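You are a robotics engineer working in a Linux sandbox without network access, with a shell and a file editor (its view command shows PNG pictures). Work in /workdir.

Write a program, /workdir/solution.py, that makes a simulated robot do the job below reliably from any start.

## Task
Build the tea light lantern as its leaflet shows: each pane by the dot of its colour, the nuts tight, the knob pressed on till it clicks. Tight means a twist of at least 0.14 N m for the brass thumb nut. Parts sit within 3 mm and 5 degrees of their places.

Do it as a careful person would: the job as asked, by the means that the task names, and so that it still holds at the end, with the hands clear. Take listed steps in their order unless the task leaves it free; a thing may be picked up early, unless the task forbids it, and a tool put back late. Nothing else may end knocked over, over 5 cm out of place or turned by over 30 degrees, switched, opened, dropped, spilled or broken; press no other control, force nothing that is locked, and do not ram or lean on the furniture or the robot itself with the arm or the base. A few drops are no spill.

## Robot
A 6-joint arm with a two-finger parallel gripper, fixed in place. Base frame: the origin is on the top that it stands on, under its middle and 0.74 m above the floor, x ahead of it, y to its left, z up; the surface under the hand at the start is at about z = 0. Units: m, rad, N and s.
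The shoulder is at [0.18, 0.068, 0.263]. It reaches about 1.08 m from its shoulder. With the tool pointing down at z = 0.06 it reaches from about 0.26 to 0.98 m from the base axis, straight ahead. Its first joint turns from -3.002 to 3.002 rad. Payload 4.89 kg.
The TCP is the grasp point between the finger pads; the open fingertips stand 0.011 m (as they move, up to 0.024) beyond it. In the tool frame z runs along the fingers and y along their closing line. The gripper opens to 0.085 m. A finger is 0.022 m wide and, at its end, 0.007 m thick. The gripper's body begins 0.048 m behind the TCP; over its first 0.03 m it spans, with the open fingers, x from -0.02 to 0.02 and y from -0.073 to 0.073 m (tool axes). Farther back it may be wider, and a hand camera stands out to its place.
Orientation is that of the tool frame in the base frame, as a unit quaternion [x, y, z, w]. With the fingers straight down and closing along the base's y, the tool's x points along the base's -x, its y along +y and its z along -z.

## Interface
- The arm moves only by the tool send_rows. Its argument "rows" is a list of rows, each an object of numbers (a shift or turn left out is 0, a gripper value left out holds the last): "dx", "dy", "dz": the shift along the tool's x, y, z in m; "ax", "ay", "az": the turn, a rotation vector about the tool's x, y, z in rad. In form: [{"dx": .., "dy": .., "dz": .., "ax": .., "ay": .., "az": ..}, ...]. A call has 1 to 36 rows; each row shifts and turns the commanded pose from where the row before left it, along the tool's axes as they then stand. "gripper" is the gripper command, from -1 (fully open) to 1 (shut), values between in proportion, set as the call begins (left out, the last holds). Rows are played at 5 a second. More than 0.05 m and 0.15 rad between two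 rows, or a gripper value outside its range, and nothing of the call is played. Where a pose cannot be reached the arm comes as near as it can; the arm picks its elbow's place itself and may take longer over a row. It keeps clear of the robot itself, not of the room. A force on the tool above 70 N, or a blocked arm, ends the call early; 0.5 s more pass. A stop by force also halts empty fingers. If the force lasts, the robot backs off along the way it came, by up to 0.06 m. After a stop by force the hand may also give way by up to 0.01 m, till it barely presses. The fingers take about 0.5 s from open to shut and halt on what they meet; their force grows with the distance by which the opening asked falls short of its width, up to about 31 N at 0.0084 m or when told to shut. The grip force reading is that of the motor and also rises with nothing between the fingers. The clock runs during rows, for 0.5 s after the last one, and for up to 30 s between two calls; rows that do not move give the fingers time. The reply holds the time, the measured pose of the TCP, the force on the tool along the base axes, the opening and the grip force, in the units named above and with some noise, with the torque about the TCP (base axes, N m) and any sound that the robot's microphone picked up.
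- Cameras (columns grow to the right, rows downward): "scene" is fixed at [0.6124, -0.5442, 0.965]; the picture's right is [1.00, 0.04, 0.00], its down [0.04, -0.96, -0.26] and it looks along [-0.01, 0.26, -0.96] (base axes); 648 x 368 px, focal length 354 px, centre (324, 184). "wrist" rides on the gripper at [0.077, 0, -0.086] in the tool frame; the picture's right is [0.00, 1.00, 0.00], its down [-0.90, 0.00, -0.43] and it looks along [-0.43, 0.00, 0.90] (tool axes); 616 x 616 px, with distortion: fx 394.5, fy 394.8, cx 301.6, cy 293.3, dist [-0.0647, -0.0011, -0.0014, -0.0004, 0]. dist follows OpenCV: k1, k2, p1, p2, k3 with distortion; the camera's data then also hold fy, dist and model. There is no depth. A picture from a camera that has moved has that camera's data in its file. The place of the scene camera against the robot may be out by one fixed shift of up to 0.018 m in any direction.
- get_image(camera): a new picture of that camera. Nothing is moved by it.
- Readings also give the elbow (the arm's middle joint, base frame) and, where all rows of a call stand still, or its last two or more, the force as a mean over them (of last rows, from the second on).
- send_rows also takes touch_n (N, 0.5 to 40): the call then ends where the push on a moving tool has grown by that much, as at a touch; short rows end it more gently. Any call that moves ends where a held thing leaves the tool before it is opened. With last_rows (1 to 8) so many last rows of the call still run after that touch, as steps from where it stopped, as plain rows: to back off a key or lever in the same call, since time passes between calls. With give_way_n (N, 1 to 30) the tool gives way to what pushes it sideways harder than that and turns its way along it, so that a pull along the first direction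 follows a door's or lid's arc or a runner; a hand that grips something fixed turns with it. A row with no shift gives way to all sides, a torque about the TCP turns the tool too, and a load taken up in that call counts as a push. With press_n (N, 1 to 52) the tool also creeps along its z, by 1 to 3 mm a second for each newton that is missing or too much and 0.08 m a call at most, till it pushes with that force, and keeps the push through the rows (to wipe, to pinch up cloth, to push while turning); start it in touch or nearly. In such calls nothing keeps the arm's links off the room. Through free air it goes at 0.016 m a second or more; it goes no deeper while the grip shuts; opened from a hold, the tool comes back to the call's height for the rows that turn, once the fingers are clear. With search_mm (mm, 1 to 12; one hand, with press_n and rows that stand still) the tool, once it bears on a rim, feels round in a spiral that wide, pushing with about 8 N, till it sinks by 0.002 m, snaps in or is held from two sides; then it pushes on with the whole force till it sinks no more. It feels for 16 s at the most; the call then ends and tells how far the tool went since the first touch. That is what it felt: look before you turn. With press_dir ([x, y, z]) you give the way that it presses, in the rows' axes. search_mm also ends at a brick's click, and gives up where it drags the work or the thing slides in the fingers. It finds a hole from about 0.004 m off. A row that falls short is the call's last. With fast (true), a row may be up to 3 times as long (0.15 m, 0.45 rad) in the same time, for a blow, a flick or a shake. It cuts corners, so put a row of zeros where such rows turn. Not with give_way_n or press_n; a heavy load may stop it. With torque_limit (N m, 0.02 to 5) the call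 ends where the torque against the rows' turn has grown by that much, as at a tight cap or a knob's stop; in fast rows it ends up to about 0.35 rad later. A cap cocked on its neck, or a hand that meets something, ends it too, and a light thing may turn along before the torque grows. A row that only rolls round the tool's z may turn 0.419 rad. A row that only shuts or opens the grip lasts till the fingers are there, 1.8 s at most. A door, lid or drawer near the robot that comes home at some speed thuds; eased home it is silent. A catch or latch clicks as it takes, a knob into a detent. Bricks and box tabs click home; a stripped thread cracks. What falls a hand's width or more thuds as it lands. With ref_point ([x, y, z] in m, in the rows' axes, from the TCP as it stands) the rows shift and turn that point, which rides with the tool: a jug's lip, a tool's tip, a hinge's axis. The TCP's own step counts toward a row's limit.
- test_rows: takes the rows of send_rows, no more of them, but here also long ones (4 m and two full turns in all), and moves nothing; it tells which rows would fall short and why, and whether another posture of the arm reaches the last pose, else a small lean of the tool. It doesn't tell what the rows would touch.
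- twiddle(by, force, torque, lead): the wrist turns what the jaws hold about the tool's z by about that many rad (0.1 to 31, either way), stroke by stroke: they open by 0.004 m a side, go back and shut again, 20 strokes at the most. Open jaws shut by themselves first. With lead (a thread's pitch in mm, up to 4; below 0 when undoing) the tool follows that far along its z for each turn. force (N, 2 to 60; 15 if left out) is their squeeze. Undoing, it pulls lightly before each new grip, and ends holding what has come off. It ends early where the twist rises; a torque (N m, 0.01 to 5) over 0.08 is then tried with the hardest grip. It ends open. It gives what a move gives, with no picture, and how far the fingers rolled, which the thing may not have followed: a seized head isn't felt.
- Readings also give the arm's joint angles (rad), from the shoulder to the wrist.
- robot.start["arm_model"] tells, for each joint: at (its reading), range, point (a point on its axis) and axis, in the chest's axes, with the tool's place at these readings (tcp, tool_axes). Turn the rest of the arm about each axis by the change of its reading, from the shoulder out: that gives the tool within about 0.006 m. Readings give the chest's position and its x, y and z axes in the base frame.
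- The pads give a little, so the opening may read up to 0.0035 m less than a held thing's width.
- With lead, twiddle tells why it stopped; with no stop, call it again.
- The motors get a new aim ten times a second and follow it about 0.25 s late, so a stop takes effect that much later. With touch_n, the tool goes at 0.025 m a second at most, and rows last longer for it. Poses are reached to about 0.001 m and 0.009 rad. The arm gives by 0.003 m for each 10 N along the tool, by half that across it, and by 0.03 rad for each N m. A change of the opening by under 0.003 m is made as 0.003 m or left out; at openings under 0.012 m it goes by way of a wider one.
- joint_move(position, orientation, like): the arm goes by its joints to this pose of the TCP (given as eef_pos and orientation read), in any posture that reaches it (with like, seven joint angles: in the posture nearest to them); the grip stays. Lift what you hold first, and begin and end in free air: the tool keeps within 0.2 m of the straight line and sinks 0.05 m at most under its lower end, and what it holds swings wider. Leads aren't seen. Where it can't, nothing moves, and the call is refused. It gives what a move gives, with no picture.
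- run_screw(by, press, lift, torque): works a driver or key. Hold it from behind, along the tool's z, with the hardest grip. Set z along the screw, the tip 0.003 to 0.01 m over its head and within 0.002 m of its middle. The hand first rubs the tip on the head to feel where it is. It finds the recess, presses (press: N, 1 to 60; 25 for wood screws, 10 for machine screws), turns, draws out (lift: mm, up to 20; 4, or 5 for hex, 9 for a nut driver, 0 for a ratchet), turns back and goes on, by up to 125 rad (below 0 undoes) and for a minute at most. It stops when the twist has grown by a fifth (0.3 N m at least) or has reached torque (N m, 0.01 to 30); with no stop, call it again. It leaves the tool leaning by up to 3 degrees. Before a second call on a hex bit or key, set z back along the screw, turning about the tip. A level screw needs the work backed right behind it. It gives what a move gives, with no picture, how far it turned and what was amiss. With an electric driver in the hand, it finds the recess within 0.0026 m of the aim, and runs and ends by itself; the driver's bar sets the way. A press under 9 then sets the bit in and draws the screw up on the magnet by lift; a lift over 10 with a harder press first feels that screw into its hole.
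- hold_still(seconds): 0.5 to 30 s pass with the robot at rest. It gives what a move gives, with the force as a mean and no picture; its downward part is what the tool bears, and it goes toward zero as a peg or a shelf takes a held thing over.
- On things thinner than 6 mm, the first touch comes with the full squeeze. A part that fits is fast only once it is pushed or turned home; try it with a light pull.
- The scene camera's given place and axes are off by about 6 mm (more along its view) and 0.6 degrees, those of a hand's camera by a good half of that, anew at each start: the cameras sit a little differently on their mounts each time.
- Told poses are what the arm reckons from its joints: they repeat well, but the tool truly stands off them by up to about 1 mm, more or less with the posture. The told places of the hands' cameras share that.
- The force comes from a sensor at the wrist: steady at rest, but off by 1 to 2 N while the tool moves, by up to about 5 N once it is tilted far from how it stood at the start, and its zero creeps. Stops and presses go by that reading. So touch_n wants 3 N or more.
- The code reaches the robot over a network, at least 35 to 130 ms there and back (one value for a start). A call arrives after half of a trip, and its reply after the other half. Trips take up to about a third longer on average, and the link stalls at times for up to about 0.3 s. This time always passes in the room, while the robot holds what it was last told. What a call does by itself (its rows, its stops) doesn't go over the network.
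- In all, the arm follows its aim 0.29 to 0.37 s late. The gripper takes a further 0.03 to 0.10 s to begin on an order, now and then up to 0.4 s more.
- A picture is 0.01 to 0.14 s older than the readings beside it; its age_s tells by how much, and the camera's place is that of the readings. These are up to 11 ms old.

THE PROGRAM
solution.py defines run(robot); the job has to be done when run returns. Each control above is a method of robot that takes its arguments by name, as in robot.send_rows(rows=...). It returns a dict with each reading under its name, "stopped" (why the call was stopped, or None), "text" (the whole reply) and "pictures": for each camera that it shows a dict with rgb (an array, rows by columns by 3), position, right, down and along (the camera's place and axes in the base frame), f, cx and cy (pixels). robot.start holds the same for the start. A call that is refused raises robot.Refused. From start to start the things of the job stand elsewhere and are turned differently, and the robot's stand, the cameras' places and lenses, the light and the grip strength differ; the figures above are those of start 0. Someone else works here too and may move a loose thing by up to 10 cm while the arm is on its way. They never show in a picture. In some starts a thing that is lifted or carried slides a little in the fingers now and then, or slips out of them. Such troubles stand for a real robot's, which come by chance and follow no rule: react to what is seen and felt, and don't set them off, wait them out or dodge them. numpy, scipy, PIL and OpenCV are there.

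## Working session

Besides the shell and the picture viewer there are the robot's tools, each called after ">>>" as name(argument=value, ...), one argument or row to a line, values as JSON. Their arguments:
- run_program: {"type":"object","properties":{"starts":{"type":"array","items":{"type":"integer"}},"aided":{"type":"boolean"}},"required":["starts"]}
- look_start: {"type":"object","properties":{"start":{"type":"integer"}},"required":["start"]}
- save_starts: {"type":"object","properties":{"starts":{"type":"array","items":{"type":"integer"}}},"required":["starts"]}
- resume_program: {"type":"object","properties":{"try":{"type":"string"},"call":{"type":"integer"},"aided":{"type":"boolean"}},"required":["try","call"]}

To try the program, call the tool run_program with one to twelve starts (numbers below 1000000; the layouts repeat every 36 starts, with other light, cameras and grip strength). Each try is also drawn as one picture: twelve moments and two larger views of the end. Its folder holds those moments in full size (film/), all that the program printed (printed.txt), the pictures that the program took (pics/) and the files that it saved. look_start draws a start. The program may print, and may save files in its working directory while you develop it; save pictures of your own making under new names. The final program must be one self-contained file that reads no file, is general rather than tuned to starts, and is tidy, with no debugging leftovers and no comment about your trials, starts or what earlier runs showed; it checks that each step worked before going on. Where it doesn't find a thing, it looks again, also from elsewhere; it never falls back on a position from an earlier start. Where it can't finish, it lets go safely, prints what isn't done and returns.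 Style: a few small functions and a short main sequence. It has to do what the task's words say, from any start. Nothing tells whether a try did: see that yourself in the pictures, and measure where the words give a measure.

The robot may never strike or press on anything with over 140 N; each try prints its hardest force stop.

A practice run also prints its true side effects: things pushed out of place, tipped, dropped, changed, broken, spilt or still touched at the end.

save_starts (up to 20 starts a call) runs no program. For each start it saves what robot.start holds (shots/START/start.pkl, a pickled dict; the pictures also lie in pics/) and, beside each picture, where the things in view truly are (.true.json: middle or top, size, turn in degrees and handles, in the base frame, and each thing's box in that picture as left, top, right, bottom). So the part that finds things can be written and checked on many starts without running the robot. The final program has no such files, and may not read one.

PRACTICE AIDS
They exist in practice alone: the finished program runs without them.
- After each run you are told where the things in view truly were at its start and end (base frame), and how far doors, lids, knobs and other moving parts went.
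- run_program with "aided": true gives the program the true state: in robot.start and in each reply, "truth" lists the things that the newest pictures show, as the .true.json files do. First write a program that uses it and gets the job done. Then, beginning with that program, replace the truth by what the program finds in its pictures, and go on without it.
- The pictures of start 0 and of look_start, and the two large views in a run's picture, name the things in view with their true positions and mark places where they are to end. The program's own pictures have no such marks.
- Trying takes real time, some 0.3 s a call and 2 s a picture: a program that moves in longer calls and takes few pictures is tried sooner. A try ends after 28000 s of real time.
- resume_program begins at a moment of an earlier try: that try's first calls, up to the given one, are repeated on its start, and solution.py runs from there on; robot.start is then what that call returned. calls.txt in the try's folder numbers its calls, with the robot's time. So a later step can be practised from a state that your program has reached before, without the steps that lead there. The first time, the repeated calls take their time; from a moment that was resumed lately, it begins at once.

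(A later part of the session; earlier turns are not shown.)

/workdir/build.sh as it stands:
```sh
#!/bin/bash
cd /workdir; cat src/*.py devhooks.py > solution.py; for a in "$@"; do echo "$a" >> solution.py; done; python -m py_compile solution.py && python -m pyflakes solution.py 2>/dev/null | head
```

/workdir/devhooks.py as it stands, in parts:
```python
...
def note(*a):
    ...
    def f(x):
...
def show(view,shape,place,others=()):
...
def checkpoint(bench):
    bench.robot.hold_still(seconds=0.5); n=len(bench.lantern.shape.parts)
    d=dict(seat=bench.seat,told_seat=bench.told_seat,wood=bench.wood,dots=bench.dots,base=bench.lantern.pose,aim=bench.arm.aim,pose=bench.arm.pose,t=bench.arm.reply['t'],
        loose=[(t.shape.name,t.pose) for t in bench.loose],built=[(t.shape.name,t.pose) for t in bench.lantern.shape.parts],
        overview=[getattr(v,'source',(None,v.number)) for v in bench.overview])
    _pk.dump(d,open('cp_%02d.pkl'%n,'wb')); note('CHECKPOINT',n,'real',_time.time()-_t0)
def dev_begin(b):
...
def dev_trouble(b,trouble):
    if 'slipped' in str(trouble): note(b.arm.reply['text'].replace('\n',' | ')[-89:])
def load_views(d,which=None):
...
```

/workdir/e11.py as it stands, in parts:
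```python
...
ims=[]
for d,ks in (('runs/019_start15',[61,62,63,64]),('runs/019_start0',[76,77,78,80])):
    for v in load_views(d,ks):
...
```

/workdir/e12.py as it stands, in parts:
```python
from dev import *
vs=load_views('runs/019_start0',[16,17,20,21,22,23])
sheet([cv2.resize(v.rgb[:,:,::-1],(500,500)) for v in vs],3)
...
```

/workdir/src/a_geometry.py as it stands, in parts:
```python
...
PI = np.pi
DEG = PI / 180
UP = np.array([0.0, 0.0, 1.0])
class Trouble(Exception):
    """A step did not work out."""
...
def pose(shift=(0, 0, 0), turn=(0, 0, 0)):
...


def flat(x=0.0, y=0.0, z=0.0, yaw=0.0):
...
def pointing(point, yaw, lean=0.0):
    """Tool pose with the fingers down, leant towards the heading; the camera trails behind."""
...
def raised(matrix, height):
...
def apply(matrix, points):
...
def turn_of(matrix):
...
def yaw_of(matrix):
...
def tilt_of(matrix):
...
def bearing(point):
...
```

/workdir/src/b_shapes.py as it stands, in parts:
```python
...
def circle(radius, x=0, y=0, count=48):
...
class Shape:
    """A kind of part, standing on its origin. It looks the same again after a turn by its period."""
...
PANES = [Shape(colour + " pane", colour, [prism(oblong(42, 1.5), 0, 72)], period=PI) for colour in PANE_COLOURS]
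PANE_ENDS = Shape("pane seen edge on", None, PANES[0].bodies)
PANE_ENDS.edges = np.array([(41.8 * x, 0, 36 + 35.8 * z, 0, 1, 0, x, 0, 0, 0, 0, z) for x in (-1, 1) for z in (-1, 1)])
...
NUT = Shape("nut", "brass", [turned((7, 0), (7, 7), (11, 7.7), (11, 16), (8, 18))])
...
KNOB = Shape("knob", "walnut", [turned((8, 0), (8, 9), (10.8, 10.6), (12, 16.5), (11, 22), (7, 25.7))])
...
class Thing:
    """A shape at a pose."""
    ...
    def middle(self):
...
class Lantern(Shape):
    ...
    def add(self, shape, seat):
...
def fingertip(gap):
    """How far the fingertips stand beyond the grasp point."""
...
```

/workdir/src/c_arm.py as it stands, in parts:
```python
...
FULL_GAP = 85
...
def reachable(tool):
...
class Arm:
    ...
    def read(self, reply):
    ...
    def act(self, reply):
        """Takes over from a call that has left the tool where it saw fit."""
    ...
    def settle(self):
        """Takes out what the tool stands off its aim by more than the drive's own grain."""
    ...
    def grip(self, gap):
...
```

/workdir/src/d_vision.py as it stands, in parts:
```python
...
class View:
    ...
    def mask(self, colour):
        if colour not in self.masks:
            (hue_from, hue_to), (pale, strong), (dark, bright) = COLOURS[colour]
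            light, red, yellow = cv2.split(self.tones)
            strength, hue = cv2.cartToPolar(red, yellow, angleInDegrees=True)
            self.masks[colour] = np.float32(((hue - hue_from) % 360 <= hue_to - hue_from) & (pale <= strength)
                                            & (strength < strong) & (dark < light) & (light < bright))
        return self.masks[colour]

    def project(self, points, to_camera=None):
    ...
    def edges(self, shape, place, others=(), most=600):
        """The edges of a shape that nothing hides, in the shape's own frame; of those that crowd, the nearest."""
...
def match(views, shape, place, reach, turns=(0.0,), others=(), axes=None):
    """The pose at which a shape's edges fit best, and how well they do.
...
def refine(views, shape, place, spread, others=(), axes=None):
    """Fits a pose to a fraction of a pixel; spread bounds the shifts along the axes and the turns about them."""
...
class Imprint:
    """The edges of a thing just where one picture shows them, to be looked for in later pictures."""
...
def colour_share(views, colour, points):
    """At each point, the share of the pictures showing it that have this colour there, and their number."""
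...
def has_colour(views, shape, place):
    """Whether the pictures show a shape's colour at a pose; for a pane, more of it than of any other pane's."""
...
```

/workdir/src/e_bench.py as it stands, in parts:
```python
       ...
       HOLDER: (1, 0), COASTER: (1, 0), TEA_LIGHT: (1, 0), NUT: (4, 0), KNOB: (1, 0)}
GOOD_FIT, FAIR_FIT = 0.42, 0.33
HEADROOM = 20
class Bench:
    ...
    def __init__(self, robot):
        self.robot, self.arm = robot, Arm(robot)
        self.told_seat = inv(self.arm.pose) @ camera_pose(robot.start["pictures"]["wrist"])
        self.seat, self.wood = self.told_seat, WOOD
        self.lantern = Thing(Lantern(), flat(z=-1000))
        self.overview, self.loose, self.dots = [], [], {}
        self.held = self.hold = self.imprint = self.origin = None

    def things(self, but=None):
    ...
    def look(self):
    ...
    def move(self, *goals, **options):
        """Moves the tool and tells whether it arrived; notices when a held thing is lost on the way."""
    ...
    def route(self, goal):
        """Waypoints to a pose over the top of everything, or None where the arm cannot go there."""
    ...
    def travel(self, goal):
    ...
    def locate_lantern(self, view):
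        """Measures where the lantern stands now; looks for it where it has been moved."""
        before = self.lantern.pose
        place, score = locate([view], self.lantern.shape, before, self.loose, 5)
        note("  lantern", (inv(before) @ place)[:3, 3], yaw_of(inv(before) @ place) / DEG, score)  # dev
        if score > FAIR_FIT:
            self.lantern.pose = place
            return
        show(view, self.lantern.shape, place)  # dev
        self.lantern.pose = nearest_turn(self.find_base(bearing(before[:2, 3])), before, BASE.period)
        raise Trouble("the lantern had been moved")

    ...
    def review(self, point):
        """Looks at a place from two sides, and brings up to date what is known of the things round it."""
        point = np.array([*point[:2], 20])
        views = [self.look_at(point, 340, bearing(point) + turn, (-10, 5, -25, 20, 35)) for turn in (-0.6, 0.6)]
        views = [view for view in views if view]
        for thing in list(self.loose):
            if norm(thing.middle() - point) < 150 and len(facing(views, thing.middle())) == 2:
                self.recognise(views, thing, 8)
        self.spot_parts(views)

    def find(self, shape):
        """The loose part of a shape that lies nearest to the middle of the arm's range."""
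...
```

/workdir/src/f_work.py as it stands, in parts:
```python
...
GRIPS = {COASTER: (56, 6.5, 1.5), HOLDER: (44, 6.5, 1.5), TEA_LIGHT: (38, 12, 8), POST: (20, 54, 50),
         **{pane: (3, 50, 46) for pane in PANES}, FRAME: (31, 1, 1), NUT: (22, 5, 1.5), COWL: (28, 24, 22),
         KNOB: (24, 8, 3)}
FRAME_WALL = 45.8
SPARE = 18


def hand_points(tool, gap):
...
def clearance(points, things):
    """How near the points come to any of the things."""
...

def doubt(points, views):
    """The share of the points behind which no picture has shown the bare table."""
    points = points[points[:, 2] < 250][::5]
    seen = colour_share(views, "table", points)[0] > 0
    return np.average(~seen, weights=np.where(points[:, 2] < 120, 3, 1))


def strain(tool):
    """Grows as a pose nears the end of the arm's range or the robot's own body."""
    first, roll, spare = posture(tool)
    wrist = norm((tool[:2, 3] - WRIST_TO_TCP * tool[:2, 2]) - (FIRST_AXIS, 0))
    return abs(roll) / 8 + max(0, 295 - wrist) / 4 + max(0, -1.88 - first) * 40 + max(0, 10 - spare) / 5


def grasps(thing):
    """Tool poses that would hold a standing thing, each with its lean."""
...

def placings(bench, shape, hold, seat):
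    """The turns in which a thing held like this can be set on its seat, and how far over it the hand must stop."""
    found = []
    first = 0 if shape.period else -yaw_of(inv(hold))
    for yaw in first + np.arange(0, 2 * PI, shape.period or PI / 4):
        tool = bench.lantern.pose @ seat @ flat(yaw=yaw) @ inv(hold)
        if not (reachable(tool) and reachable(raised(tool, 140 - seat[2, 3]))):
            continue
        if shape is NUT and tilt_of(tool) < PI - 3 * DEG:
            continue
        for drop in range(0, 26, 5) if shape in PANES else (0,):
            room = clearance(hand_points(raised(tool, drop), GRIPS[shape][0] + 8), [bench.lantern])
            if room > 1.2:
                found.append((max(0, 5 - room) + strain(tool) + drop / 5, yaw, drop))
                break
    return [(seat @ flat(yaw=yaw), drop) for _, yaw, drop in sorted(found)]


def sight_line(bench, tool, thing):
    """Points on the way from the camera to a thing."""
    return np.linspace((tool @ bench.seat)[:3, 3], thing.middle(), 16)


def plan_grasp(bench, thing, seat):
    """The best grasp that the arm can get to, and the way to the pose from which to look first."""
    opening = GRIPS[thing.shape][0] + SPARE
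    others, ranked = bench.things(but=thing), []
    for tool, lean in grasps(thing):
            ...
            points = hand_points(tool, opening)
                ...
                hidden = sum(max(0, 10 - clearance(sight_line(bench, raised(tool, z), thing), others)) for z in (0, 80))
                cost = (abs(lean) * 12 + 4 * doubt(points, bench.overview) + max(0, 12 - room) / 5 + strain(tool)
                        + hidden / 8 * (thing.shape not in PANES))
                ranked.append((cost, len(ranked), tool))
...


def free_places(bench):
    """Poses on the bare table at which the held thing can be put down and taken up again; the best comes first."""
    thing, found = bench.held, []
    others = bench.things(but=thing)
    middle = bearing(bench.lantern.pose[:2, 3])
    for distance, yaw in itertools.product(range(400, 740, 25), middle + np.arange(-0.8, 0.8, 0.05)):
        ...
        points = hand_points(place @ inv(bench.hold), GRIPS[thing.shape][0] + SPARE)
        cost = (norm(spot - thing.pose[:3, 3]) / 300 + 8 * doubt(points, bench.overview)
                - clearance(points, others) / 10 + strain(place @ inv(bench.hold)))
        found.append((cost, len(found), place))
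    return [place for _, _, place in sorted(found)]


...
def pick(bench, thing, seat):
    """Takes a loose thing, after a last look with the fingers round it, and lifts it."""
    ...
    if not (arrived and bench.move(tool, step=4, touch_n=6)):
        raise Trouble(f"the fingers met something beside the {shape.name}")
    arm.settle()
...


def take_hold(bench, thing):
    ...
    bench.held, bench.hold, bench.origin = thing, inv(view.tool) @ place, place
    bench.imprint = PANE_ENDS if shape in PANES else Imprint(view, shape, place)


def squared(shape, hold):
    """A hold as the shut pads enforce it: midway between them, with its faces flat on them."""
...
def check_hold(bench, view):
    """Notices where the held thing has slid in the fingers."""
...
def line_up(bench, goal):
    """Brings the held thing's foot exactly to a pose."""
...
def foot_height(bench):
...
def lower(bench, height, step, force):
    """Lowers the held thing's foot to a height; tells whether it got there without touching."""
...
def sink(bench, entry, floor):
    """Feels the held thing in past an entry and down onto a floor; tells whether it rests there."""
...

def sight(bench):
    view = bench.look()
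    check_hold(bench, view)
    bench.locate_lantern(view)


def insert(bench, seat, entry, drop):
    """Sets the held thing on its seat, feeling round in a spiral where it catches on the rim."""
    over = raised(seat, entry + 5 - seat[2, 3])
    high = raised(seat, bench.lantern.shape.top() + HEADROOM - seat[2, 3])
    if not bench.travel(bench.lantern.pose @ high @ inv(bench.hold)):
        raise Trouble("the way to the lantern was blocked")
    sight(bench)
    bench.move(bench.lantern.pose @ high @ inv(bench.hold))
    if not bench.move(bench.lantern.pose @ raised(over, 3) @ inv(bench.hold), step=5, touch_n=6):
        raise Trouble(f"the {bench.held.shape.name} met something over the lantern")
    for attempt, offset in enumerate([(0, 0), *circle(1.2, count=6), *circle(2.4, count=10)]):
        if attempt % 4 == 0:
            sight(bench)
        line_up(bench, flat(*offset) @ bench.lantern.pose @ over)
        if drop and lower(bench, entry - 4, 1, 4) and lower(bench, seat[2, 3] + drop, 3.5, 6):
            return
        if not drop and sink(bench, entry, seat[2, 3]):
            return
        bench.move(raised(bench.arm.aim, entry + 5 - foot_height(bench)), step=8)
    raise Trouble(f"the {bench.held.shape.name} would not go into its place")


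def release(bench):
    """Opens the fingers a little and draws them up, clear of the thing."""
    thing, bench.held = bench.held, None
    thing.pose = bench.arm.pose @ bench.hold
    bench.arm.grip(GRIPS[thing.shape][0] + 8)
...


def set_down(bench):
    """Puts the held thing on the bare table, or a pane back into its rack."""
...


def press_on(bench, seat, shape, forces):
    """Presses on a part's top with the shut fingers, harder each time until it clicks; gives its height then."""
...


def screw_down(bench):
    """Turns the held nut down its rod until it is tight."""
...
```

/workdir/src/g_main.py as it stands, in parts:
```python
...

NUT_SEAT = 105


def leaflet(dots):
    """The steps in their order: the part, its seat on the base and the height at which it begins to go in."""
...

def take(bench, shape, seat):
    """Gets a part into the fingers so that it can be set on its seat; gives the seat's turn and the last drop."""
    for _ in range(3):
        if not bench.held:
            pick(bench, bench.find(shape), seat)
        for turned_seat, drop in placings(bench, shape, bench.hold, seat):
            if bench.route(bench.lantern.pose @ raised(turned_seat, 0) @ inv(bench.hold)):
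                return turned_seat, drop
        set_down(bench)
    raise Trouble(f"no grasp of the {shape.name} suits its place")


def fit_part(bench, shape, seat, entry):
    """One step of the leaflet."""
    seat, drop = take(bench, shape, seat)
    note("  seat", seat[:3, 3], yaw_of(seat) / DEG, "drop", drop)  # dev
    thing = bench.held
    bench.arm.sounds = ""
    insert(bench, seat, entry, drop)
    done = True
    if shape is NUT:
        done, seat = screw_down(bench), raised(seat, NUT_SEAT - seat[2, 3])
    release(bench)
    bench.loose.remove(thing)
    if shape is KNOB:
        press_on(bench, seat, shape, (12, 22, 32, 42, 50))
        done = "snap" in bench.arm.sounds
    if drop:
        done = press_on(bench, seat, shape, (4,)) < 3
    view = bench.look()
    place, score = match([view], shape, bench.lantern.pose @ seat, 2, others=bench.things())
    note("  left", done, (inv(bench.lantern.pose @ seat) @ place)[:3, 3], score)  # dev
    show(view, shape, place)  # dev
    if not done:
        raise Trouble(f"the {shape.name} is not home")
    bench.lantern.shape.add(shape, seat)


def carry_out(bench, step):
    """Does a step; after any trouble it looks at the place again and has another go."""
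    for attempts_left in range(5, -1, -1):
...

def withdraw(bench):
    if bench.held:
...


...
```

```bash
cd /workdir; python - <<'E'
def sub(p,a,b,n=1):
    s=open(p).read(); assert s.count(a)>=1,(p,a); open(p,'w').write(s.replace(a,b) if n==0 else s.replace(a,b,n))
def swap(p,start,end,new):
    s=open(p).read(); i=s.index(start); j=s.index(end,i) if end else len(s); open(p,'w').write(s[:i]+new+s[j:])
p='src/f_work.py'
swap(p,'def doubt','def strain','''def doubt(points, views):
    """Grows with the points behind which no picture has shown the bare table; those near the table count most."""
    points = points[points[:, 2] < 250][::3]
    unseen = colour_share(views, "table", points)[0] == 0
    return 4 * np.average(unseen, weights=np.where(points[:, 2] < 120, 3, 1)) + np.log1p(unseen @ (points[:, 2] < 40))


''')
sub(p,'4 * doubt(points, bench.overview) + max(0, 12 - room) / 5 + strain(tool)\n                        + hidden / 8 * (thing.shape not in PANES))',
 'doubt(points, bench.overview) + max(0, 12 - room) / 5 + strain(tool)\n                        + hidden / 8 * (thing.shape not in PANES) + 4 * blocked_before(bench, tool))')
sub(p,'8 * doubt(points, bench.overview)','2 * doubt(points, bench.overview)')
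sub(p,'def plan_grasp','''def blocked_before(bench, tool):
    """How often the fingers have met something in about this pose."""
    return sum(norm((tool - bump)[:3, 3]) < 30 and abs(tool[:3, 1] @ bump[:3, 1]) > 0.9 for bump in bench.bumps)


def plan_grasp''')
sub(p,'''        raise Trouble(f"the fingers met something beside''','''        bench.bumps.append(tool)
        raise Trouble(f"the fingers met something beside''')
swap(p,'def placings','def sight_line','''def placings(bench, shape, hold, seat):
    """The turns in which a thing held like this can be set on its seat; the best comes first."""
    found = []
    first = 0 if shape.period else -yaw_of(inv(hold))
    for yaw in first + np.arange(0, 2 * PI, shape.period or PI / 4):
        tool = bench.lantern.pose @ seat @ flat(yaw=yaw) @ inv(hold)
        upright = tilt_of(tool) > PI - 3 * DEG
        if reachable(tool) and reachable(raised(tool, 140 - seat[2, 3])) and (upright or shape is not NUT):
            room = clearance(hand_points(tool, GRIPS[shape][0] + 8), [bench.lantern])
            if room > 1.2:
                found.append((max(0, 5 - room) + strain(tool), yaw))
    return [seat @ flat(yaw=yaw) for _, yaw in sorted(found)]


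''')
sub(p,'''    bench.imprint = PANE_ENDS if shape in PANES else Imprint(view, shape, place)''','''    bench.imprint = Imprint(view, shape, place)''')
swap(p,'def sight(','def release','''def sight(bench):
    view = bench.look()
    if bench.held.shape not in PANES:
        check_hold(bench, view)
    bench.locate_lantern(view)


def insert(bench, seat, entry):
    """Sets the held thing on its seat, feeling round in a spiral where it catches on the rim."""
    shape = bench.held.shape
    over = raised(seat, entry + 5 - seat[2, 3])
    high = raised(seat, bench.lantern.shape.top() + HEADROOM - seat[2, 3])
    if not bench.travel(bench.lantern.pose @ high @ inv(bench.hold)):
        raise Trouble("the way to the lantern was blocked")
    sight(bench)
    bench.move(bench.lantern.pose @ high @ inv(bench.hold))
    if not bench.move(bench.lantern.pose @ raised(over, 3) @ inv(bench.hold), step=4, touch_n=5):
        raise Trouble(f"the {shape.name} met something over the lantern")
    for attempt, offset in enumerate(SPIRAL[:5] if shape in PANES else SPIRAL):
        if attempt % 3 == 0:
            sight(bench)
        line_up(bench, bench.lantern.pose @ over @ flat(*offset))
        if sink(bench, entry, seat[2, 3]):
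            return
        stuck_inside = shape in PANES and foot_height(bench) < entry - 20
        bench.move(raised(bench.arm.aim, entry + 5 - foot_height(bench)), step=8)
        if stuck_inside:
            break
    raise Trouble(f"the {shape.name} would not go into its place")


''')
sub(p,'SPARE = 18\n','SPARE = 18\nSPIRAL = [(0, 0), (0, 1.1), (0, -1.1), (1.2, 0), (-1.2, 0), *circle(2.1, count=8)]\n')
swap(p,'def set_down','def press_on','''def touch_down(bench, places):
    """Lowers the held thing onto the first of the places that the arm can get to, and gives that place."""
    for place in places:
        if bench.travel(raised(place, 35) @ inv(bench.hold)):
            note("touch down", bench.held.shape.name, place[:3, 3])  # dev
            line_up(bench, raised(place, 30))
            if lower(bench, place[2, 3] + 6, 3, 5):
                lower(bench, place[2, 3] - 12, 1, 5)
            return place
    raise Trouble(f"there is no place to put the {bench.held.shape.name} down")


def set_down(bench):
    """Puts the held thing on the bare table, or a pane back into its rack."""
    thing = bench.held
    place = touch_down(bench, [bench.origin] if thing.shape in PANES else free_places(bench) + [bench.origin])
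    release(bench)
    thing.pose = flat(*thing.pose[:2, 3], place[2, 3], yaw_of(place))


def square_up(bench):
    """Stands the held pane on the table between loose fingers and grips it anew, straight from above."""
    arm, shape = bench.arm, bench.held.shape
    place = touch_down(bench, free_places(bench))
    tool = min((tool for tool, lean in grasps(Thing(shape, place)) if lean == 0),
               key=lambda tool: norm(turn_of(inv(tool) @ arm.aim)))
    thing, bench.held = bench.held, None
    arm.grip(12)
    bench.move(tool, step=4, turn_step=0.06)
    arm.settle()
    arm.grip(0)
    bench.held, bench.hold = thing, squared(shape, inv(arm.pose) @ place)
    bench.move(raised(arm.aim, 30), step=8)
    view = bench.look()
    place = max((thing.pose @ flat(x) for x in np.arange(-14, 14, 0.5)),
                key=lambda trial: match([view], PANE_ENDS, trial, 0)[1])
    place = refine([view], PANE_ENDS, place, (1, 0, 0, 0, 0, 0))
    note("  squared up", (inv(thing.pose) @ place)[:3, 3], match([view], PANE_ENDS, place, 0)[1], len(view.edges(PANE_ENDS, place)[0]))  # dev
    bench.hold = inv(view.tool) @ place


def regrip(bench):
    (square_up if bench.held.shape in PANES else set_down)(bench)


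''')
sub(p,'''    thing, found = bench.held, []
''','''    thing, found = bench.held, []
    thing.pose = bench.arm.pose @ bench.hold
''')
sub(p,'''    return [place for _, _, place in sorted(found)]''','''    return [place for _, _, place in sorted(found)[:12]]''')
swap(p,'def press_on','def screw_down','''def press_home(bench, seat):
    """Presses on the knob with the shut fingers, harder each time; tells whether it clicked."""
    arm = bench.arm
    top = bench.lantern.pose @ raised(seat, KNOB.height + fingertip(0))
    tool = min((pointing(top[:3, 3], yaw_of(top) + yaw) for yaw in (0, PI)), key=strain)
    arm.grip(0)
    if not bench.travel(raised(tool, 12)):
        raise Trouble("the way to the knob was blocked")
    arm.settle()
    bench.move(raised(tool, -5), step=1.5, touch_n=4)
    for force in (12, 22, 32, 42, 50):
        if "snap" not in arm.sounds:
            arm.act(bench.robot.send_rows(rows=[{"dz": 0.0}] * 8, press_n=force))
            note("  press", force, arm.pose[2, 3] - tool[2, 3], arm.reply["ft_force"], arm.sounds)  # dev
    bench.move(raised(arm.aim, 70))
    arm.grip(FULL_GAP)
    return "snap" in arm.sounds


''')
p='src/g_main.py'
swap(p,'def take(','def withdraw','''def take(bench, shape, seat):
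    """Gets a part into the fingers so that it can be set on its seat; gives the seat in the turn that suits."""
    for _ in range(4):
        if not bench.held:
            pick(bench, bench.find(shape), seat)
        for turned_seat in placings(bench, shape, bench.hold, seat):
            if bench.route(bench.lantern.pose @ turned_seat @ inv(bench.hold)):
                return turned_seat
        regrip(bench)
    raise Trouble(f"no grasp of the {shape.name} suits its place")


def fit_part(bench, shape, seat, entry):
    """One step of the leaflet."""
    seat = take(bench, shape, seat)
    note("  seat", seat[:3, 3], yaw_of(seat) / DEG)  # dev
    thing = bench.held
    bench.arm.sounds = ""
    insert(bench, seat, entry)
    done = True
    if shape is NUT:
        done, seat = screw_down(bench), raised(seat, NUT_SEAT - seat[2, 3])
    release(bench)
    bench.loose.remove(thing)
    if shape is KNOB:
        done = press_home(bench, seat)
    view = bench.look()
    place, score = match([view], shape, bench.lantern.pose @ seat, 2, others=bench.things())
    note("  left", done, (inv(bench.lantern.pose @ seat) @ place)[:3, 3], score, has_colour([view], shape, place))  # dev
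    show(view, shape, place)  # dev
    if not done:
        raise Trouble(f"the {shape.name} is not home")
    bench.lantern.shape.add(shape, seat)


def recover(bench):
    """Makes a fresh start: a held thing is gripped anew; else the place of the trouble is looked at again."""
    if bench.held:
        regrip(bench)
    else:
        point = bench.arm.pose[:3, 3]
        bench.move(raised(bench.arm.aim, 70))
        bench.arm.grip(FULL_GAP)
        bench.review(point)


def carry_out(bench, step):
    """Does a step, with several fresh starts after trouble."""
    for attempt in range(ATTEMPTS):
        try:
            if attempt:
                recover(bench)
            return fit_part(bench, *step)
        except Trouble as trouble:
            note("TROUBLE", trouble)  # dev
            dev_trouble(bench, trouble)  # dev
            if attempt == ATTEMPTS - 1:
                raise


''')
sub(p,'NUT_SEAT = 105\n','NUT_SEAT = 105\nATTEMPTS = 7\n')
p='src/e_bench.py'
sub(p,'self.overview, self.loose, self.dots = [], [], {}','self.overview, self.loose, self.bumps, self.dots = [], [], [], {}')
sub(p,'''        if score > FAIR_FIT:
            self.lantern.pose = place''','''        if score > POOR_FIT:
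            self.lantern.pose = place''')
sub(p,'GOOD_FIT, FAIR_FIT = 0.42, 0.33','GOOD_FIT, FAIR_FIT, POOR_FIT = 0.42, 0.33, 0.24')
sub(p,'''        for thing in list(self.loose):
            if norm''','''        self.overview = self.overview[:11] + self.overview[11:][-4:] + views
        for thing in list(self.loose):
            if norm''')
p='src/d_vision.py'
sub(p,'self.masks[colour] = np.float32(','self.masks[colour] = np.uint8(')
sub(p,'''% 360 <= hue_to - hue_from) & (pale <= strength)
                                            & (strength''','''% 360 <= hue_to - hue_from) & (pale <= strength)
                                          & (strength''')
sub('devhooks.py',"note('CHECKPOINT',n,'real',_time.time()-_t0)","note('CHECKPOINT',n,'real',_time.time()-_t0,'cpu',_time.process_time(),'MB',__import__('resource').getrusage(0).ru_maxrss//1000)")
sub('devhooks.py',"        if c:\n","        if c and norm(np.array([t['centre'] for t in c])*1000-bench.held.middle(),axis=1).min()<40:\n")
sub('devhooks.py',"    if 'slipped' in str(trouble):","    _count.append(1)\n    if len(_count)>14 or str(trouble).startswith('no ') and str(trouble).endswith('found'): raise SystemExit('dev stop: %s'%trouble)\n    if 'slipped' in str(trouble):")
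E
./build.sh "DEV_BY=1"
cat > e13.py <<'E'
from dev import *
for d,ks in (('runs/019_start15',[62,63]),('runs/019_start0',[77,78]+list(range(70,100)))):
    for v in load_views(d,ks):
        if v.meta['held'] and 'pane' in v.meta['held']:
            p0=v.tool@v.meta['hold']
            place=max((p0 @ flat(x) for x in np.arange(-14, 14, 0.5)),key=lambda trial: match([v], PANE_ENDS, trial, 0)[1])
            p2=refine([v], PANE_ENDS, place, (1, 0, 0, 0, 0, 0))
            print(v.number,(inv(p0)@place)[0,3],(inv(p0)@p2)[0,3],match([v], PANE_ENDS, p2, 0)[1],len(v.edges(PANE_ENDS,p2)[0]))
E
python e13.py
```

```text
62 -0.4999999999997726 -0.14226848600668518 0.04923770742353731 3
63 -0.49999999999994316 -1.0167210155628936 0.04707231143543176 3
71 -1.4999999999998863 -1.6858975184413794 0.04226937473440083 3
72 -1.5 -1.6722104985842634 0.042708032423416 3
77 -0.5000000000000284 -0.8089566967751125 0.050038936368856146 3
78 -0.5 -0.8374382639821931 0.046230710250076024 3
79 0.49999999999982947 -0.022058982289195228 0.0549747568389416 3
80 11.500000000000085 11.315699246013054 0.008562557423446587 3
81 0.4999999999999716 0.6641337509311995 0.031584488815227345 3
86 1.1368683772161603e-13 0.1633767242783506 0.08485805493710372 3
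87 -1.1368683772161603e-13 0.1854323550336403 0.08519268686713423 3
92 -2.842170943040401e-14 0.18922284951429447 0.08649009395567925 3
93 -0.4999999999998863 -0.19756280976301355 0.08281462083570217 3
```

```bash
cd /workdir; grep -E "v(62|63) truth" runs/019_start15/log.txt; grep -E "v(71|72|77|78|86|87|92|93) truth" runs/019_start0/log.txt; cat > e13.py <<'E'
from dev import *
E=PANE_ENDS.edges.copy()
for d,ks in (('runs/019_start15',[62,63]),('runs/019_start0',[71,72,77,78,86,87,92,93])):
    for v in load_views(d,ks):
        if v.meta['held'] and 'pane' in v.meta['held']:
            p0=v.tool@v.meta['hold']; out=[]
            order=np.argsort(v.project(apply(p0,E[:,:3]))[:,1])
            for k in order:
                PANE_ENDS.edges=E[k:k+1]
                try:
                    p2=refine([v], PANE_ENDS, p0, (3, 0, 0, 0, 0, 0)); out.append('%5.2f(%.2f)'%((inv(v.tool)@p2-inv(v.tool)@p0)[0,3],31*match([v], PANE_ENDS, p2, 0)[1]))
                except Exception as e: out.append('  -  ')
            print(v.number,out)
E
python e13.py 2>/dev/null
```

```text
 362     v62 truth-est (tool axes) [-0.03 0.19 0.54] tilt 0
 365     v63 truth-est (tool axes) [-0.06 -0.82 -0.20] tilt 0
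 439     v71 truth-est (tool axes) [-1.98 0.41 -0.76] tilt 0
 442     v72 truth-est (tool axes) [-1.42 0.86 -0.45] tilt 0
 494     v77 truth-est (tool axes) [-0.12 0.04 0.19] tilt 0
 498     v78 truth-est (tool axes) [-0.44 0.29 -0.50] tilt 0
 662     v86 truth-est (tool axes) [-0.88 0.56 -0.53] tilt 0
 665     v87 truth-est (tool axes) [-0.59 0.31 -0.08] tilt 0
 704     v92 truth-est (tool axes) [-0.85 0.06 0.10] tilt 0
 707     v93 truth-est (tool axes) [-0.81 0.15 0.32] tilt 0
62 ['-0.05(0.91)', ' 0.00(0.00)', '-0.91(0.64)', '-1.06(0.24)']
63 [' 0.09(0.64)', ' 0.00(0.00)', '-0.89(0.76)', '-1.02(0.16)']
71 ['-0.84(0.82)', '-0.74(0.92)', ' 0.00(0.00)', ' 0.00(-0.81)']
72 ['-0.85(0.90)', '-0.75(0.95)', ' 0.00(0.00)', '-1.61(0.91)']
77 [' 0.09(0.92)', ' 0.00(-0.43)', ' 0.00(0.00)', '-0.54(0.84)']
78 [' 0.12(0.93)', ' 0.00(-0.20)', ' 0.00(0.00)', '-0.56(0.73)']
86 [' 0.12(0.93)', ' 0.36(0.98)', ' 0.00(0.00)', '-0.07(0.91)']
87 [' 0.13(0.90)', ' 0.35(0.98)', ' 0.00(0.00)', '-0.04(0.95)']
92 [' 0.11(0.97)', ' 0.25(0.92)', ' 0.00(0.00)', '-0.21(0.99)']
93 ['-0.18(0.92)', ' 0.25(0.94)', ' 0.00(0.00)', '-0.20(0.99)']
```

```bash
cd /workdir; python - <<'E'
def sub(p,a,b,n=1):
    s=open(p).read(); assert s.count(a)>=1,(p,a); open(p,'w').write(s.replace(a,b) if n==0 else s.replace(a,b,n))
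def swap(p,start,end,new):
    s=open(p).read(); i=s.index(start); j=s.index(end,i) if end else len(s); open(p,'w').write(s[:i]+new+s[j:])
swap('src/b_shapes.py','PANE_ENDS = ','FRAME = ','''PANE_CORNER = Shape("lower corner of a pane, seen edge on", None, PANES[0].bodies)
PANE_CORNER.edges = np.array([(-42.0, 0, 0, 0, 1, 0, -1, 0, 0, 0, 0, -1)])
''')
p='src/f_work.py'
sub(p,'PANE_ENDS','PANE_CORNER',0)
sub(p,'''    place = touch_down(bench, free_places(bench))
    tool = min((tool for tool, lean in grasps(Thing(shape, place)) if lean == 0),
               key=lambda tool: norm(turn_of(inv(tool) @ arm.aim)))
''','''    place = flat(*touch_down(bench, free_places(bench))[:3, 3], bearing(arm.aim[:3, 1]) - PI / 2)
    tool = place @ pointing(UP * (GRIPS[shape][1] + fingertip(0)), 0)
''')
E
cat > ed.py <<'E'
def sub(p,a,b,n=1):
    s=open(p).read(); assert s.count(a)>=1,(p,a); open(p,'w').write(s.replace(a,b) if n==0 else s.replace(a,b,n))
def swap(p,start,end,new):
    s=open(p).read(); i=s.index(start); j=s.index(end,i) if end else len(s); open(p,'w').write(s[:i]+new+s[j:])
E
./build.sh "DEV_BY=1"; python - <<'E'
from dev import *
v=load_views('runs/019_start0',[86])[0]; p0=v.tool@v.meta['hold']
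t=pointing((0,0,0),0.7); print(bearing(t[:3,1])-PI/2)
p0=flat(*p0[:3,3],bearing(v.tool[:3,1])-PI/2)
print([round(31*match([v],PANE_CORNER,p0@flat(x),0)[1],2) for x in np.arange(-14,14,1)], (inv(p0)@refine([v],PANE_CORNER,p0,(1,0,0,0,0,0)))[0,3])
E
```

```text
0.7000000000000002
[np.float64(0.24), np.float64(0.97), np.float64(0.96), np.float64(-0.15), np.float64(0.24), np.float64(-0.06), np.float64(0.02), np.float64(0.4), np.float64(0.86), np.float64(0.83), np.float64(-0.38), np.float64(0.09), np.float64(0.21), np.float64(-0.0), np.float64(0.95), np.float64(0.14), np.float64(-0.81), np.float64(-0.46), np.float64(0.78), np.float64(-0.41), np.float64(-0.51), np.float64(0.94), np.float64(-0.26), np.float64(-0.48), np.float64(-0.52), np.float64(-0.34), np.float64(-0.35), np.float64(-0.43)] 0.13491409182449843
```

>>> run_program(
  starts=[15,5,33,2,1,3,4,6,7,8,11,22],
  aided=true,
)

```text
start 15: the simulator could not run this start; take another

start 5: the program ran to its end; ended at 1047 s after 704 calls; force stops 0; side effects: none; picture: runs/020_start5/film.png
truly, at the start (base frame, m): slate lantern base middle [0.215, -0.563, 0.056], turned -91.0 degrees; cork coaster middle [0.244, -0.327, 0.007], turned 174.0 degrees; tea light holder middle [0.057, -0.535, 0.007], turned -62.0 degrees; white tea light middle [0.34, -0.481, 0.014], turned 41.0 degrees; grooved post middle [0.203, -0.395, 0.039], turned -130.0 degrees; grooved post middle [0.107, -0.317, 0.039], turned 86.0 degrees; grooved post middle [0.125, -0.411, 0.039], turned 93.0 degrees; grooved post middle [0.249, -0.214, 0.039], turned -54.0 degrees; red pane middle [0.285, -0.843, 0.042], turned -101.0 degrees; yellow pane middle [0.203, -0.828, 0.042], turned -101.0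 degrees; green pane middle [0.324, -0.851, 0.042], turned -101.0 degrees; blue pane middle [0.242, -0.835, 0.042], turned -101.0 degrees; top frame middle [0.357, -0.341, 0.017], turned -86.0 degrees; copper vent cowl middle [0.371, -0.571, 0.025], turned -104.0 degrees; brass thumb nut middle [-0.008, -0.671, 0.009], turned 141.0 degrees; brass thumb nut middle [0.193, -0.683, 0.009], turned -105.0 degrees
truly, at the end (base frame, m): slate lantern base middle [0.214, -0.563, 0.056], turned -91.0 degrees; grooved post middle [0.167, -0.514, 0.056], turned 88.0 degrees; grooved post middle [0.261, -0.613, 0.056], turned -92.0 degrees; grooved post middle [0.165, -0.61, 0.056], turned 179.0 degrees; grooved post middle [0.263, -0.517, 0.056], turned -2.0 degrees; red pane middle [0.166, -0.561, 0.057], turned -92.0 degrees; yellow pane middle [0.213, -0.612, 0.057], turned -1.0 degrees; top frame middle [0.215, -0.564, 0.1], turned -92.0 degrees; copper vent cowl middle [0.214, -0.563, 0.123], turned -136.0 degrees; brass thumb nut middle [0.167, -0.514, 0.12], turned 97.0 degrees; brass thumb nut middle [0.261, -0.612, 0.12], turned -133.0 degrees; brass thumb nut middle [0.165, -0.61, 0.12], turned 102.0 degrees; brass thumb nut middle [0.263, -0.517, 0.12], turned -74.0 degrees; wooden knob middle [0.214, -0.563, 0.153], turned -40.0 degrees; lantern leaflet middle [0.539, -0.588, 0.133], turned -89.0 degrees; frame rest middle [0.357, -0.341, 0.006], turned -86.0 degrees
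The lantern is built.

start 33: the program ran to its end; ended at 1948 s after 1318 calls; force stops 0; side effects: none; picture: runs/020_start33/film.png
truly, at the start (base frame, m): slate lantern base middle [0.626, -0.487, 0.056], turned -30.0 degrees; cork coaster middle [0.396, -0.372, 0.007], turned 62.0 degrees; tea light holder middle [0.636, -0.295, 0.007], turned -31.0 degrees; white tea light middle [0.717, -0.186, 0.014], turned 62.0 degrees; grooved post middle [0.666, -0.36, 0.039], turned -29.0 degrees; grooved post middle [0.544, -0.051, 0.039], turned -54.0 degrees; grooved post middle [0.495, -0.103, 0.039], turned -7.0 degrees; grooved post middle [0.497, -0.305, 0.039], turned -72.0 degrees; red pane middle [1.001, -0.473, 0.042], turned -42.0 degrees; yellow pane middle [0.945, -0.536, 0.042], turned -42.0 degrees; green pane middle [1.028, -0.444, 0.042], turned -42.0 degrees; blue pane middle [0.972, -0.506, 0.042], turned -42.0 degrees; top frame middle [0.648, -0.098, 0.017], turned -43.0 degrees; copper vent cowl middle [0.803, -0.223, 0.025], turned -48.0 degrees; brass thumb nut middle [0.761, -0.605, 0.009], turned -27.0 degrees; brass thumb nut middle [0.819, -0.328, 0.009], turned -60.0 degrees
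truly, at the end (base frame, m): slate lantern base middle [0.624, -0.491, 0.056], turned -29.0 degrees; cork coaster middle [0.623, -0.491, 0.023], turned 93.0 degrees; tea light holder middle [0.623, -0.491, 0.032], turned -11.0 degrees; white tea light middle [0.623, -0.492, 0.042], turned 48.0 degrees; grooved post middle [0.689, -0.473, 0.056], turned -30.0 degrees; grooved post middle [0.558, -0.51, 0.056], turned 148.0 degrees; grooved post middle [0.605, -0.426, 0.056], turned 60.0 degrees; yellow pane middle [0.666, -0.515, 0.057], turned -119.0 degrees; green pane middle [0.646, -0.449, 0.057], turned -29.0 degrees; blue pane middle [0.582, -0.468, 0.057], turned -119.0 degrees; top frame middle [0.624, -0.491, 0.106], turned -29.0 degrees; copper vent cowl middle [0.565, -0.32, 0.025], turned -51.0 degrees; brass thumb nut middle [0.689, -0.472, 0.12], turned 81.0 degrees; brass thumb nut middle [0.605, -0.426, 0.12], turned -117.0 degrees; brass thumb nut middle [0.842, -0.319, 0.01], turned 79.0 degrees; brass thumb nut middle [0.562, -0.505, 0.124], turned -176.0 degrees
Not done: the cowl would not go into its place.

start 2: the program ran to its end; ended at 1284 s after 4321 calls; force stops 0; side effects: none; picture: runs/020_start2/film.png
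truly, at the start (base frame, m): slate lantern base middle [0.536, -0.245, 0.056], turned -62.0 degrees; cork coaster middle [0.363, -0.054, 0.007], turned -99.0 degrees; tea light holder middle [0.217, -0.093, 0.007], turned -139.0 degrees; white tea light middle [0.634, -0.097, 0.014], turned -34.0 degrees; grooved post middle [0.427, -0.382, 0.039], turned -165.0 degrees; grooved post middle [0.274, -0.166, 0.039], turned 93.0 degrees; grooved post middle [0.308, -0.097, 0.039], turned 130.0 degrees; grooved post middle [0.538, -0.077, 0.039], turned -16.0 degrees; red pane middle [0.783, -0.397, 0.042], turned -35.0 degrees; yellow pane middle [0.735, -0.465, 0.042], turned -35.0 degrees; green pane middle [0.807, -0.364, 0.042], turned -35.0 degrees; blue pane middle [0.758, -0.433, 0.042], turned -35.0 degrees; top frame middle [0.476, 0.023, 0.017], turned -52.0 degrees; copper vent cowl middle [0.69, -0.172, 0.025], turned -118.0 degrees; brass thumb nut middle [0.683, -0.505, 0.009], turned 154.0 degrees; brass thumb nut middle [0.647, -0.341, 0.009], turned 45.0 degrees
truly, at the end (base frame, m): slate lantern base middle [0.536, -0.245, 0.056], turned -62.0 degrees; cork coaster middle [0.536, -0.245, 0.024], turned -161.0 degrees; tea light holder middle [0.217, -0.093, 0.007], turned -139.0 degrees; white tea light middle [0.634, -0.097, 0.014], turned -34.0 degrees; grooved post middle [0.427, -0.382, 0.039], turned -165.0 degrees; grooved post middle [0.274, -0.166, 0.039], turned 93.0 degrees; grooved post middle [0.308, -0.097, 0.039], turned 130.0 degrees; grooved post middle [0.538, -0.077, 0.039], turned -16.0 degrees; red pane middle [0.783, -0.397, 0.042], turned -35.0 degrees; yellow pane middle [0.735, -0.465, 0.042], turned -35.0 degrees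; green pane middle [0.807, -0.364, 0.042], turned -35.0 degrees; blue pane middle [0.758, -0.433, 0.042], turned -35.0 degrees; top frame middle [0.476, 0.023, 0.017], turned -52.0 degrees; copper vent cowl middle [0.69, -0.172, 0.025], turned -118.0 degrees; brass thumb nut middle [0.683, -0.505, 0.009], turned 154.0 degrees; brass thumb nut middle [0.647, -0.341, 0.009], turned 45.0 degrees
Not done: the holder is out of reach.

start 1: the simulator could not run this start; take another

start 3: the program ran to its end; ended at 1133 s after 744 calls; force stops 0; side effects: none; picture: runs/020_start3/film.png
truly, at the start (base frame, m): slate lantern base middle [0.562, -0.272, 0.056], turned 134.0 degrees; cork coaster middle [0.44, -0.34, 0.007], turned 53.0 degrees; tea light holder middle [0.356, -0.095, 0.007], turned -164.0 degrees; white tea light middle [0.476, -0.124, 0.014], turned 46.0 degrees; grooved post middle [0.318, -0.255, 0.039], turned 157.0 degrees; grooved post middle [0.255, -0.214, 0.039], turned -143.0 degrees; grooved post middle [0.397, -0.142, 0.039], turned -155.0 degrees; grooved post middle [0.528, -0.029, 0.039], turned -130.0 degrees; red pane middle [0.695, -0.472, 0.042], turned -54.0 degrees; yellow pane middle [0.627, -0.522, 0.042], turned -54.0 degrees; green pane middle [0.727, -0.449, 0.042], turned -54.0 degrees; blue pane middle [0.66, -0.498, 0.042], turned -54.0 degrees; top frame middle [0.454, 0.026, 0.017], turned -45.0 degrees; copper vent cowl middle [0.614, -0.127, 0.025], turned -29.0 degrees; brass thumb nut middle [0.544, -0.414, 0.009], turned 62.0 degrees; brass thumb nut middle [0.614, -0.383, 0.009], turned -53.0 degrees
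truly, at the end (base frame, m): slate lantern base middle [0.561, -0.271, 0.056], turned 134.0 degrees; top frame middle [0.561, -0.271, 0.1], turned -46.0 degrees; copper vent cowl middle [0.56, -0.271, 0.123], turned -91.0 degrees; brass thumb nut middle [0.562, -0.203, 0.12], turned 1.0 degrees; brass thumb nut middle [0.759, -0.199, 0.009], turned 98.0 degrees; brass thumb nut middle [0.493, -0.27, 0.12], turned 152.0 degrees; brass thumb nut middle [0.56, -0.339, 0.12], turned 48.0 degrees; wooden knob middle [0.56, -0.271, 0.153], turned 173.0 degrees; pane rack middle [0.688, -0.481, 0.01], turned -51.0 degrees; lantern leaflet middle [0.748, -0.002, 0.133], turned -42.0 degrees; frame rest middle [0.454, 0.027, 0.006], turned -45.0 degrees
The lantern is built.

start 4: the simulator could not run this start; take another

start 6: the program did not end by itself; ended at 480 s after 361 calls; force stops 0; side effects: ln pane yellow is still touched; picture: runs/020_start6/film.png
truly, at the start (base frame, m): slate lantern base middle [0.619, -0.477, 0.056], turned 37.0 degrees; cork coaster middle [0.393, -0.232, 0.007], turned -33.0 degrees; tea light holder middle [0.448, -0.321, 0.007], turned -179.0 degrees; white tea light middle [0.776, -0.251, 0.014], turned -51.0 degrees; grooved post middle [0.494, -0.278, 0.039], turned 7.0 degrees; grooved post middle [0.732, -0.165, 0.039], turned -153.0 degrees; grooved post middle [0.518, -0.403, 0.039], turned -170.0 degrees; red pane middle [0.892, -0.586, 0.042], turned -49.0 degrees; yellow pane middle [0.829, -0.641, 0.042], turned -49.0 degrees; green pane middle [0.922, -0.56, 0.042], turned -49.0 degrees; blue pane middle [0.859, -0.615, 0.042], turned -49.0 degrees; top frame middle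 [0.588, -0.168, 0.017], turned -49.0 degrees; copper vent cowl middle [0.714, -0.331, 0.025], turned -9.0 degrees; brass thumb nut middle [0.773, -0.537, 0.009], turned 70.0 degrees; brass thumb nut middle [0.744, -0.442, 0.009], turned -84.0 degrees; brass thumb nut middle [0.82, -0.289, 0.009], turned -175.0 degrees
truly, at the end (base frame, m): slate lantern base middle [0.619, -0.477, 0.056], turned 37.0 degrees; cork coaster middle [0.62, -0.476, 0.023], turned -41.0 degrees; tea light holder middle [0.619, -0.476, 0.032], turned 128.0 degrees; white tea light middle [0.619, -0.476, 0.042], turned -89.0 degrees; grooved post middle [0.629, -0.409, 0.056], turned 37.0 degrees; grooved post middle [0.552, -0.467, 0.056], turned 127.0 degrees; grooved post middle [0.687, -0.486, 0.056], turned -52.0 degrees; grooved post middle [0.611, -0.544, 0.056], turned -143.0 degrees; red pane middle [0.649, -0.516, 0.057], turned 37.0 degrees; yellow pane middle [0.658, -0.447, 0.063], turned -53.0 degrees; green pane middle [0.931, -0.552, 0.042], turned -49.0 degrees; blue pane middle [0.869, -0.607, 0.042], turned -49.0 degrees; top frame middle [0.588, -0.168, 0.017], turned -49.0 degrees; copper vent cowl middle [0.714, -0.331, 0.025], turned -9.0 degrees; brass thumb nut middle [0.773, -0.537, 0.009], turned 70.0 degrees; brass thumb nut middle [0.744, -0.442, 0.009], turned -84.0 degrees

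start 7: the program ran to its end; ended at 959 s after 657 calls; force stops 0; side effects: none; picture: runs/020_start7/film.png
truly, at the start (base frame, m): slate lantern base middle [0.667, -0.357, 0.056], turned -53.0 degrees; cork coaster middle [0.374, -0.38, 0.007], turned 46.0 degrees; tea light holder middle [0.473, -0.426, 0.007], turned -161.0 degrees; white tea light middle [0.677, -0.151, 0.014], turned 157.0 degrees; grooved post middle [0.552, -0.267, 0.039], turned 173.0 degrees; grooved post middle [0.489, -0.012, 0.039], turned -32.0 degrees; grooved post middle [0.535, -0.184, 0.039], turned -148.0 degrees; grooved post middle [0.402, -0.174, 0.039], turned -140.0 degrees; red pane middle [0.97, -0.463, 0.042], turned -43.0 degrees; yellow pane middle [0.913, -0.524, 0.042], turned -43.0 degrees; green pane middle [0.998, -0.434, 0.042], turned -43.0 degrees; blue pane middle [0.94, -0.495, 0.042], turned -43.0 degrees; top frame middle [0.578, -0.091, 0.017], turned -45.0 degrees; copper vent cowl middle [0.761, -0.238, 0.025], turned -45.0 degrees; brass thumb nut middle [0.771, -0.512, 0.009], turned 30.0 degrees; brass thumb nut middle [0.775, -0.443, 0.009], turned -60.0 degrees
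truly, at the end (base frame, m): 
The lantern is built.

start 8: the program ran to its end; ended at 1023 s after 637 calls; force stops 0; side effects: none; picture: runs/020_start8/film.png
truly, at the start (base frame, m): slate lantern base middle [0.629, -0.255, 0.056], turned -45.0 degrees; cork coaster middle [0.377, -0.299, 0.007], turned -100.0 degrees; tea light holder middle [0.583, -0.439, 0.007], turned -97.0 degrees; white tea light middle [0.618, -0.065, 0.014], turned -121.0 degrees; grooved post middle [0.561, -0.126, 0.039], turned -30.0 degrees; grooved post middle [0.524, -0.099, 0.039], turned 99.0 degrees; grooved post middle [0.468, -0.061, 0.039], turned -103.0 degrees; grooved post middle [0.403, -0.162, 0.039], turned 153.0 degrees; red pane middle [0.85, -0.418, 0.042], turned -51.0 degrees; yellow pane middle [0.785, -0.47, 0.042], turned -51.0 degrees; green pane middle [0.882, -0.393, 0.042], turned -51.0 degrees; blue pane middle [0.816, -0.445, 0.042], turned -51.0 degrees; top frame middle [0.525, 0.037, 0.017], turned -50.0 degrees; copper vent cowl middle [0.715, -0.148, 0.025], turned -38.0 degrees; brass thumb nut middle [0.687, -0.414, 0.009], turned 131.0 degrees; brass thumb nut middle [0.732, -0.371, 0.009], turned 102.0 degrees
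truly, at the end (base frame, m): slate lantern base middle [0.629, -0.256, 0.056], turned -45.0 degrees; grooved post middle [0.629, -0.189, 0.056], turned 46.0 degrees; grooved post middle [0.561, -0.257, 0.056], turned 135.0 degrees; grooved post middle [0.629, -0.325, 0.056], turned -135.0 degrees; grooved post middle [0.697, -0.257, 0.056], turned -45.0 degrees; red pane middle [0.594, -0.29, 0.057], turned -45.0 degrees; blue pane middle [0.595, -0.224, 0.057], turned 45.0 degrees; top frame middle [0.629, -0.257, 0.1], turned -45.0 degrees; copper vent cowl middle [0.629, -0.257, 0.123], turned -69.0 degrees; brass thumb nut middle [0.697, -0.257, 0.12], turned 2.0 degrees; brass thumb nut middle [0.629, -0.324, 0.12], turned 37.0 degrees; brass thumb nut middle [0.561, -0.256, 0.12], turned -16.0 degrees; brass thumb nut middle [0.629, -0.189, 0.12], turned 162.0 degrees; wooden knob middle [0.629, -0.257, 0.153], turned -56.0 degrees; lantern leaflet middle [0.808, 0.018, 0.133], turned -43.0 degrees; pane rack middle [0.832, -0.432, 0.01], turned -52.0 degrees
The lantern is built.

start 11: the program ran to its end; ended at 1012 s after 691 calls; force stops 0; side effects: none; picture: runs/020_start11/film.png
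truly, at the start (base frame, m): slate lantern base middle [0.7, -0.396, 0.056], turned -45.0 degrees; cork coaster middle [0.513, -0.44, 0.007], turned -57.0 degrees; tea light holder middle [0.558, -0.515, 0.007], turned 161.0 degrees; white tea light middle [0.665, -0.222, 0.014], turned -1.0 degrees; grooved post middle [0.522, -0.073, 0.039], turned -28.0 degrees; grooved post middle [0.448, -0.331, 0.039], turned -16.0 degrees; grooved post middle [0.542, -0.244, 0.039], turned -36.0 degrees; grooved post middle [0.731, -0.177, 0.039], turned 6.0 degrees; red pane middle [0.931, -0.528, 0.042], turned -37.0 degrees; yellow pane middle [0.88, -0.594, 0.042], turned -37.0 degrees; green pane middle [0.955, -0.496, 0.042], turned -37.0 degrees; blue pane middle [0.904, -0.563, 0.042], turned -37.0 degrees; top frame middle [0.603, -0.132, 0.017], turned -46.0 degrees; copper vent cowl middle [0.754, -0.261, 0.025], turned -34.0 degrees; brass thumb nut middle [0.757, -0.588, 0.009], turned 49.0 degrees; brass thumb nut middle [0.839, -0.483, 0.009], turned -56.0 degrees
truly, at the end (base frame, m): slate lantern base middle [0.7, -0.396, 0.056], turned -45.0 degrees; top frame middle [0.7, -0.396, 0.1], turned -45.0 degrees; copper vent cowl middle [0.701, -0.397, 0.123], turned -94.0 degrees; brass thumb nut middle [0.542, -0.375, 0.009], turned 92.0 degrees; brass thumb nut middle [0.768, -0.396, 0.12], turned -55.0 degrees; brass thumb nut middle [0.7, -0.328, 0.12], turned -35.0 degrees; brass thumb nut middle [0.7, -0.464, 0.12], turned -4.0 degrees; wooden knob middle [0.701, -0.397, 0.153], turned 163.0 degrees; lantern leaflet middle [0.923, -0.17, 0.133], turned -42.0 degrees; pane rack middle [0.924, -0.538, 0.01], turned -40.0 degrees; frame rest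 middle [0.603, -0.132, 0.006], turned -46.0 degrees
The lantern is built.

start 22: the program ran to its end; ended at 981 s after 634 calls; force stops 0; side effects: none; picture: runs/020_start22/film.png
truly, at the start (base frame, m): slate lantern base middle [0.634, -0.297, 0.056], turned 43.0 degrees; cork coaster middle [0.461, -0.31, 0.007], turned 65.0 degrees; tea light holder middle [0.275, -0.075, 0.007], turned 139.0 degrees; white tea light middle [0.571, -0.14, 0.014], turned 64.0 degrees; grooved post middle [0.374, -0.207, 0.039], turned 28.0 degrees; grooved post middle [0.55, -0.23, 0.039], turned 4.0 degrees; grooved post middle [0.456, -0.077, 0.039], turned 75.0 degrees; grooved post middle [0.423, -0.23, 0.039], turned 178.0 degrees; red pane middle [0.84, -0.424, 0.042], turned -43.0 degrees; yellow pane middle [0.783, -0.486, 0.042], turned -43.0 degrees; green pane middle [0.867, -0.395, 0.042], turned -43.0 degrees; blue pane middle [0.811, -0.457, 0.042], turned -43.0 degrees; top frame middle [0.553, 0.009, 0.017], turned -53.0 degrees; copper vent cowl middle [0.736, -0.186, 0.025], turned 129.0 degrees; brass thumb nut middle [0.499, -0.443, 0.009], turned 3.0 degrees; brass thumb nut middle [0.67, -0.417, 0.009], turned -43.0 degrees
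truly, at the end (base frame, m): slate lantern base middle [0.634, -0.296, 0.056], turned 43.0 degrees; grooved post middle [0.636, -0.228, 0.056], turned 43.0 degrees; grooved post middle [0.631, -0.364, 0.056], turned -137.0 degrees; grooved post middle [0.566, -0.294, 0.056], turned 133.0 degrees; green pane middle [0.601, -0.261, 0.057], turned 43.0 degrees; blue pane middle [0.599, -0.329, 0.057], turned -48.0 degrees; top frame middle [0.633, -0.296, 0.1], turned -48.0 degrees; copper vent cowl middle [0.633, -0.296, 0.123], turned 97.0 degrees; brass thumb nut middle [0.636, -0.228, 0.12], turned -42.0 degrees; brass thumb nut middle [0.631, -0.364, 0.12], turned -28.0 degrees; brass thumb nut middle [0.566, -0.294, 0.12], turned 16.0 degrees; brass thumb nut middle [0.701, -0.299, 0.12], turned 176.0 degrees; wooden knob middle [0.633, -0.296, 0.153], turned -31.0 degrees; pane rack middle [0.826, -0.44, 0.01], turned -43.0 degrees; lantern leaflet middle [0.869, -0.044, 0.133], turned -44.0 degrees; frame rest middle [0.554, 0.01, 0.006], turned -53.0 degrees
The lantern is built.
```

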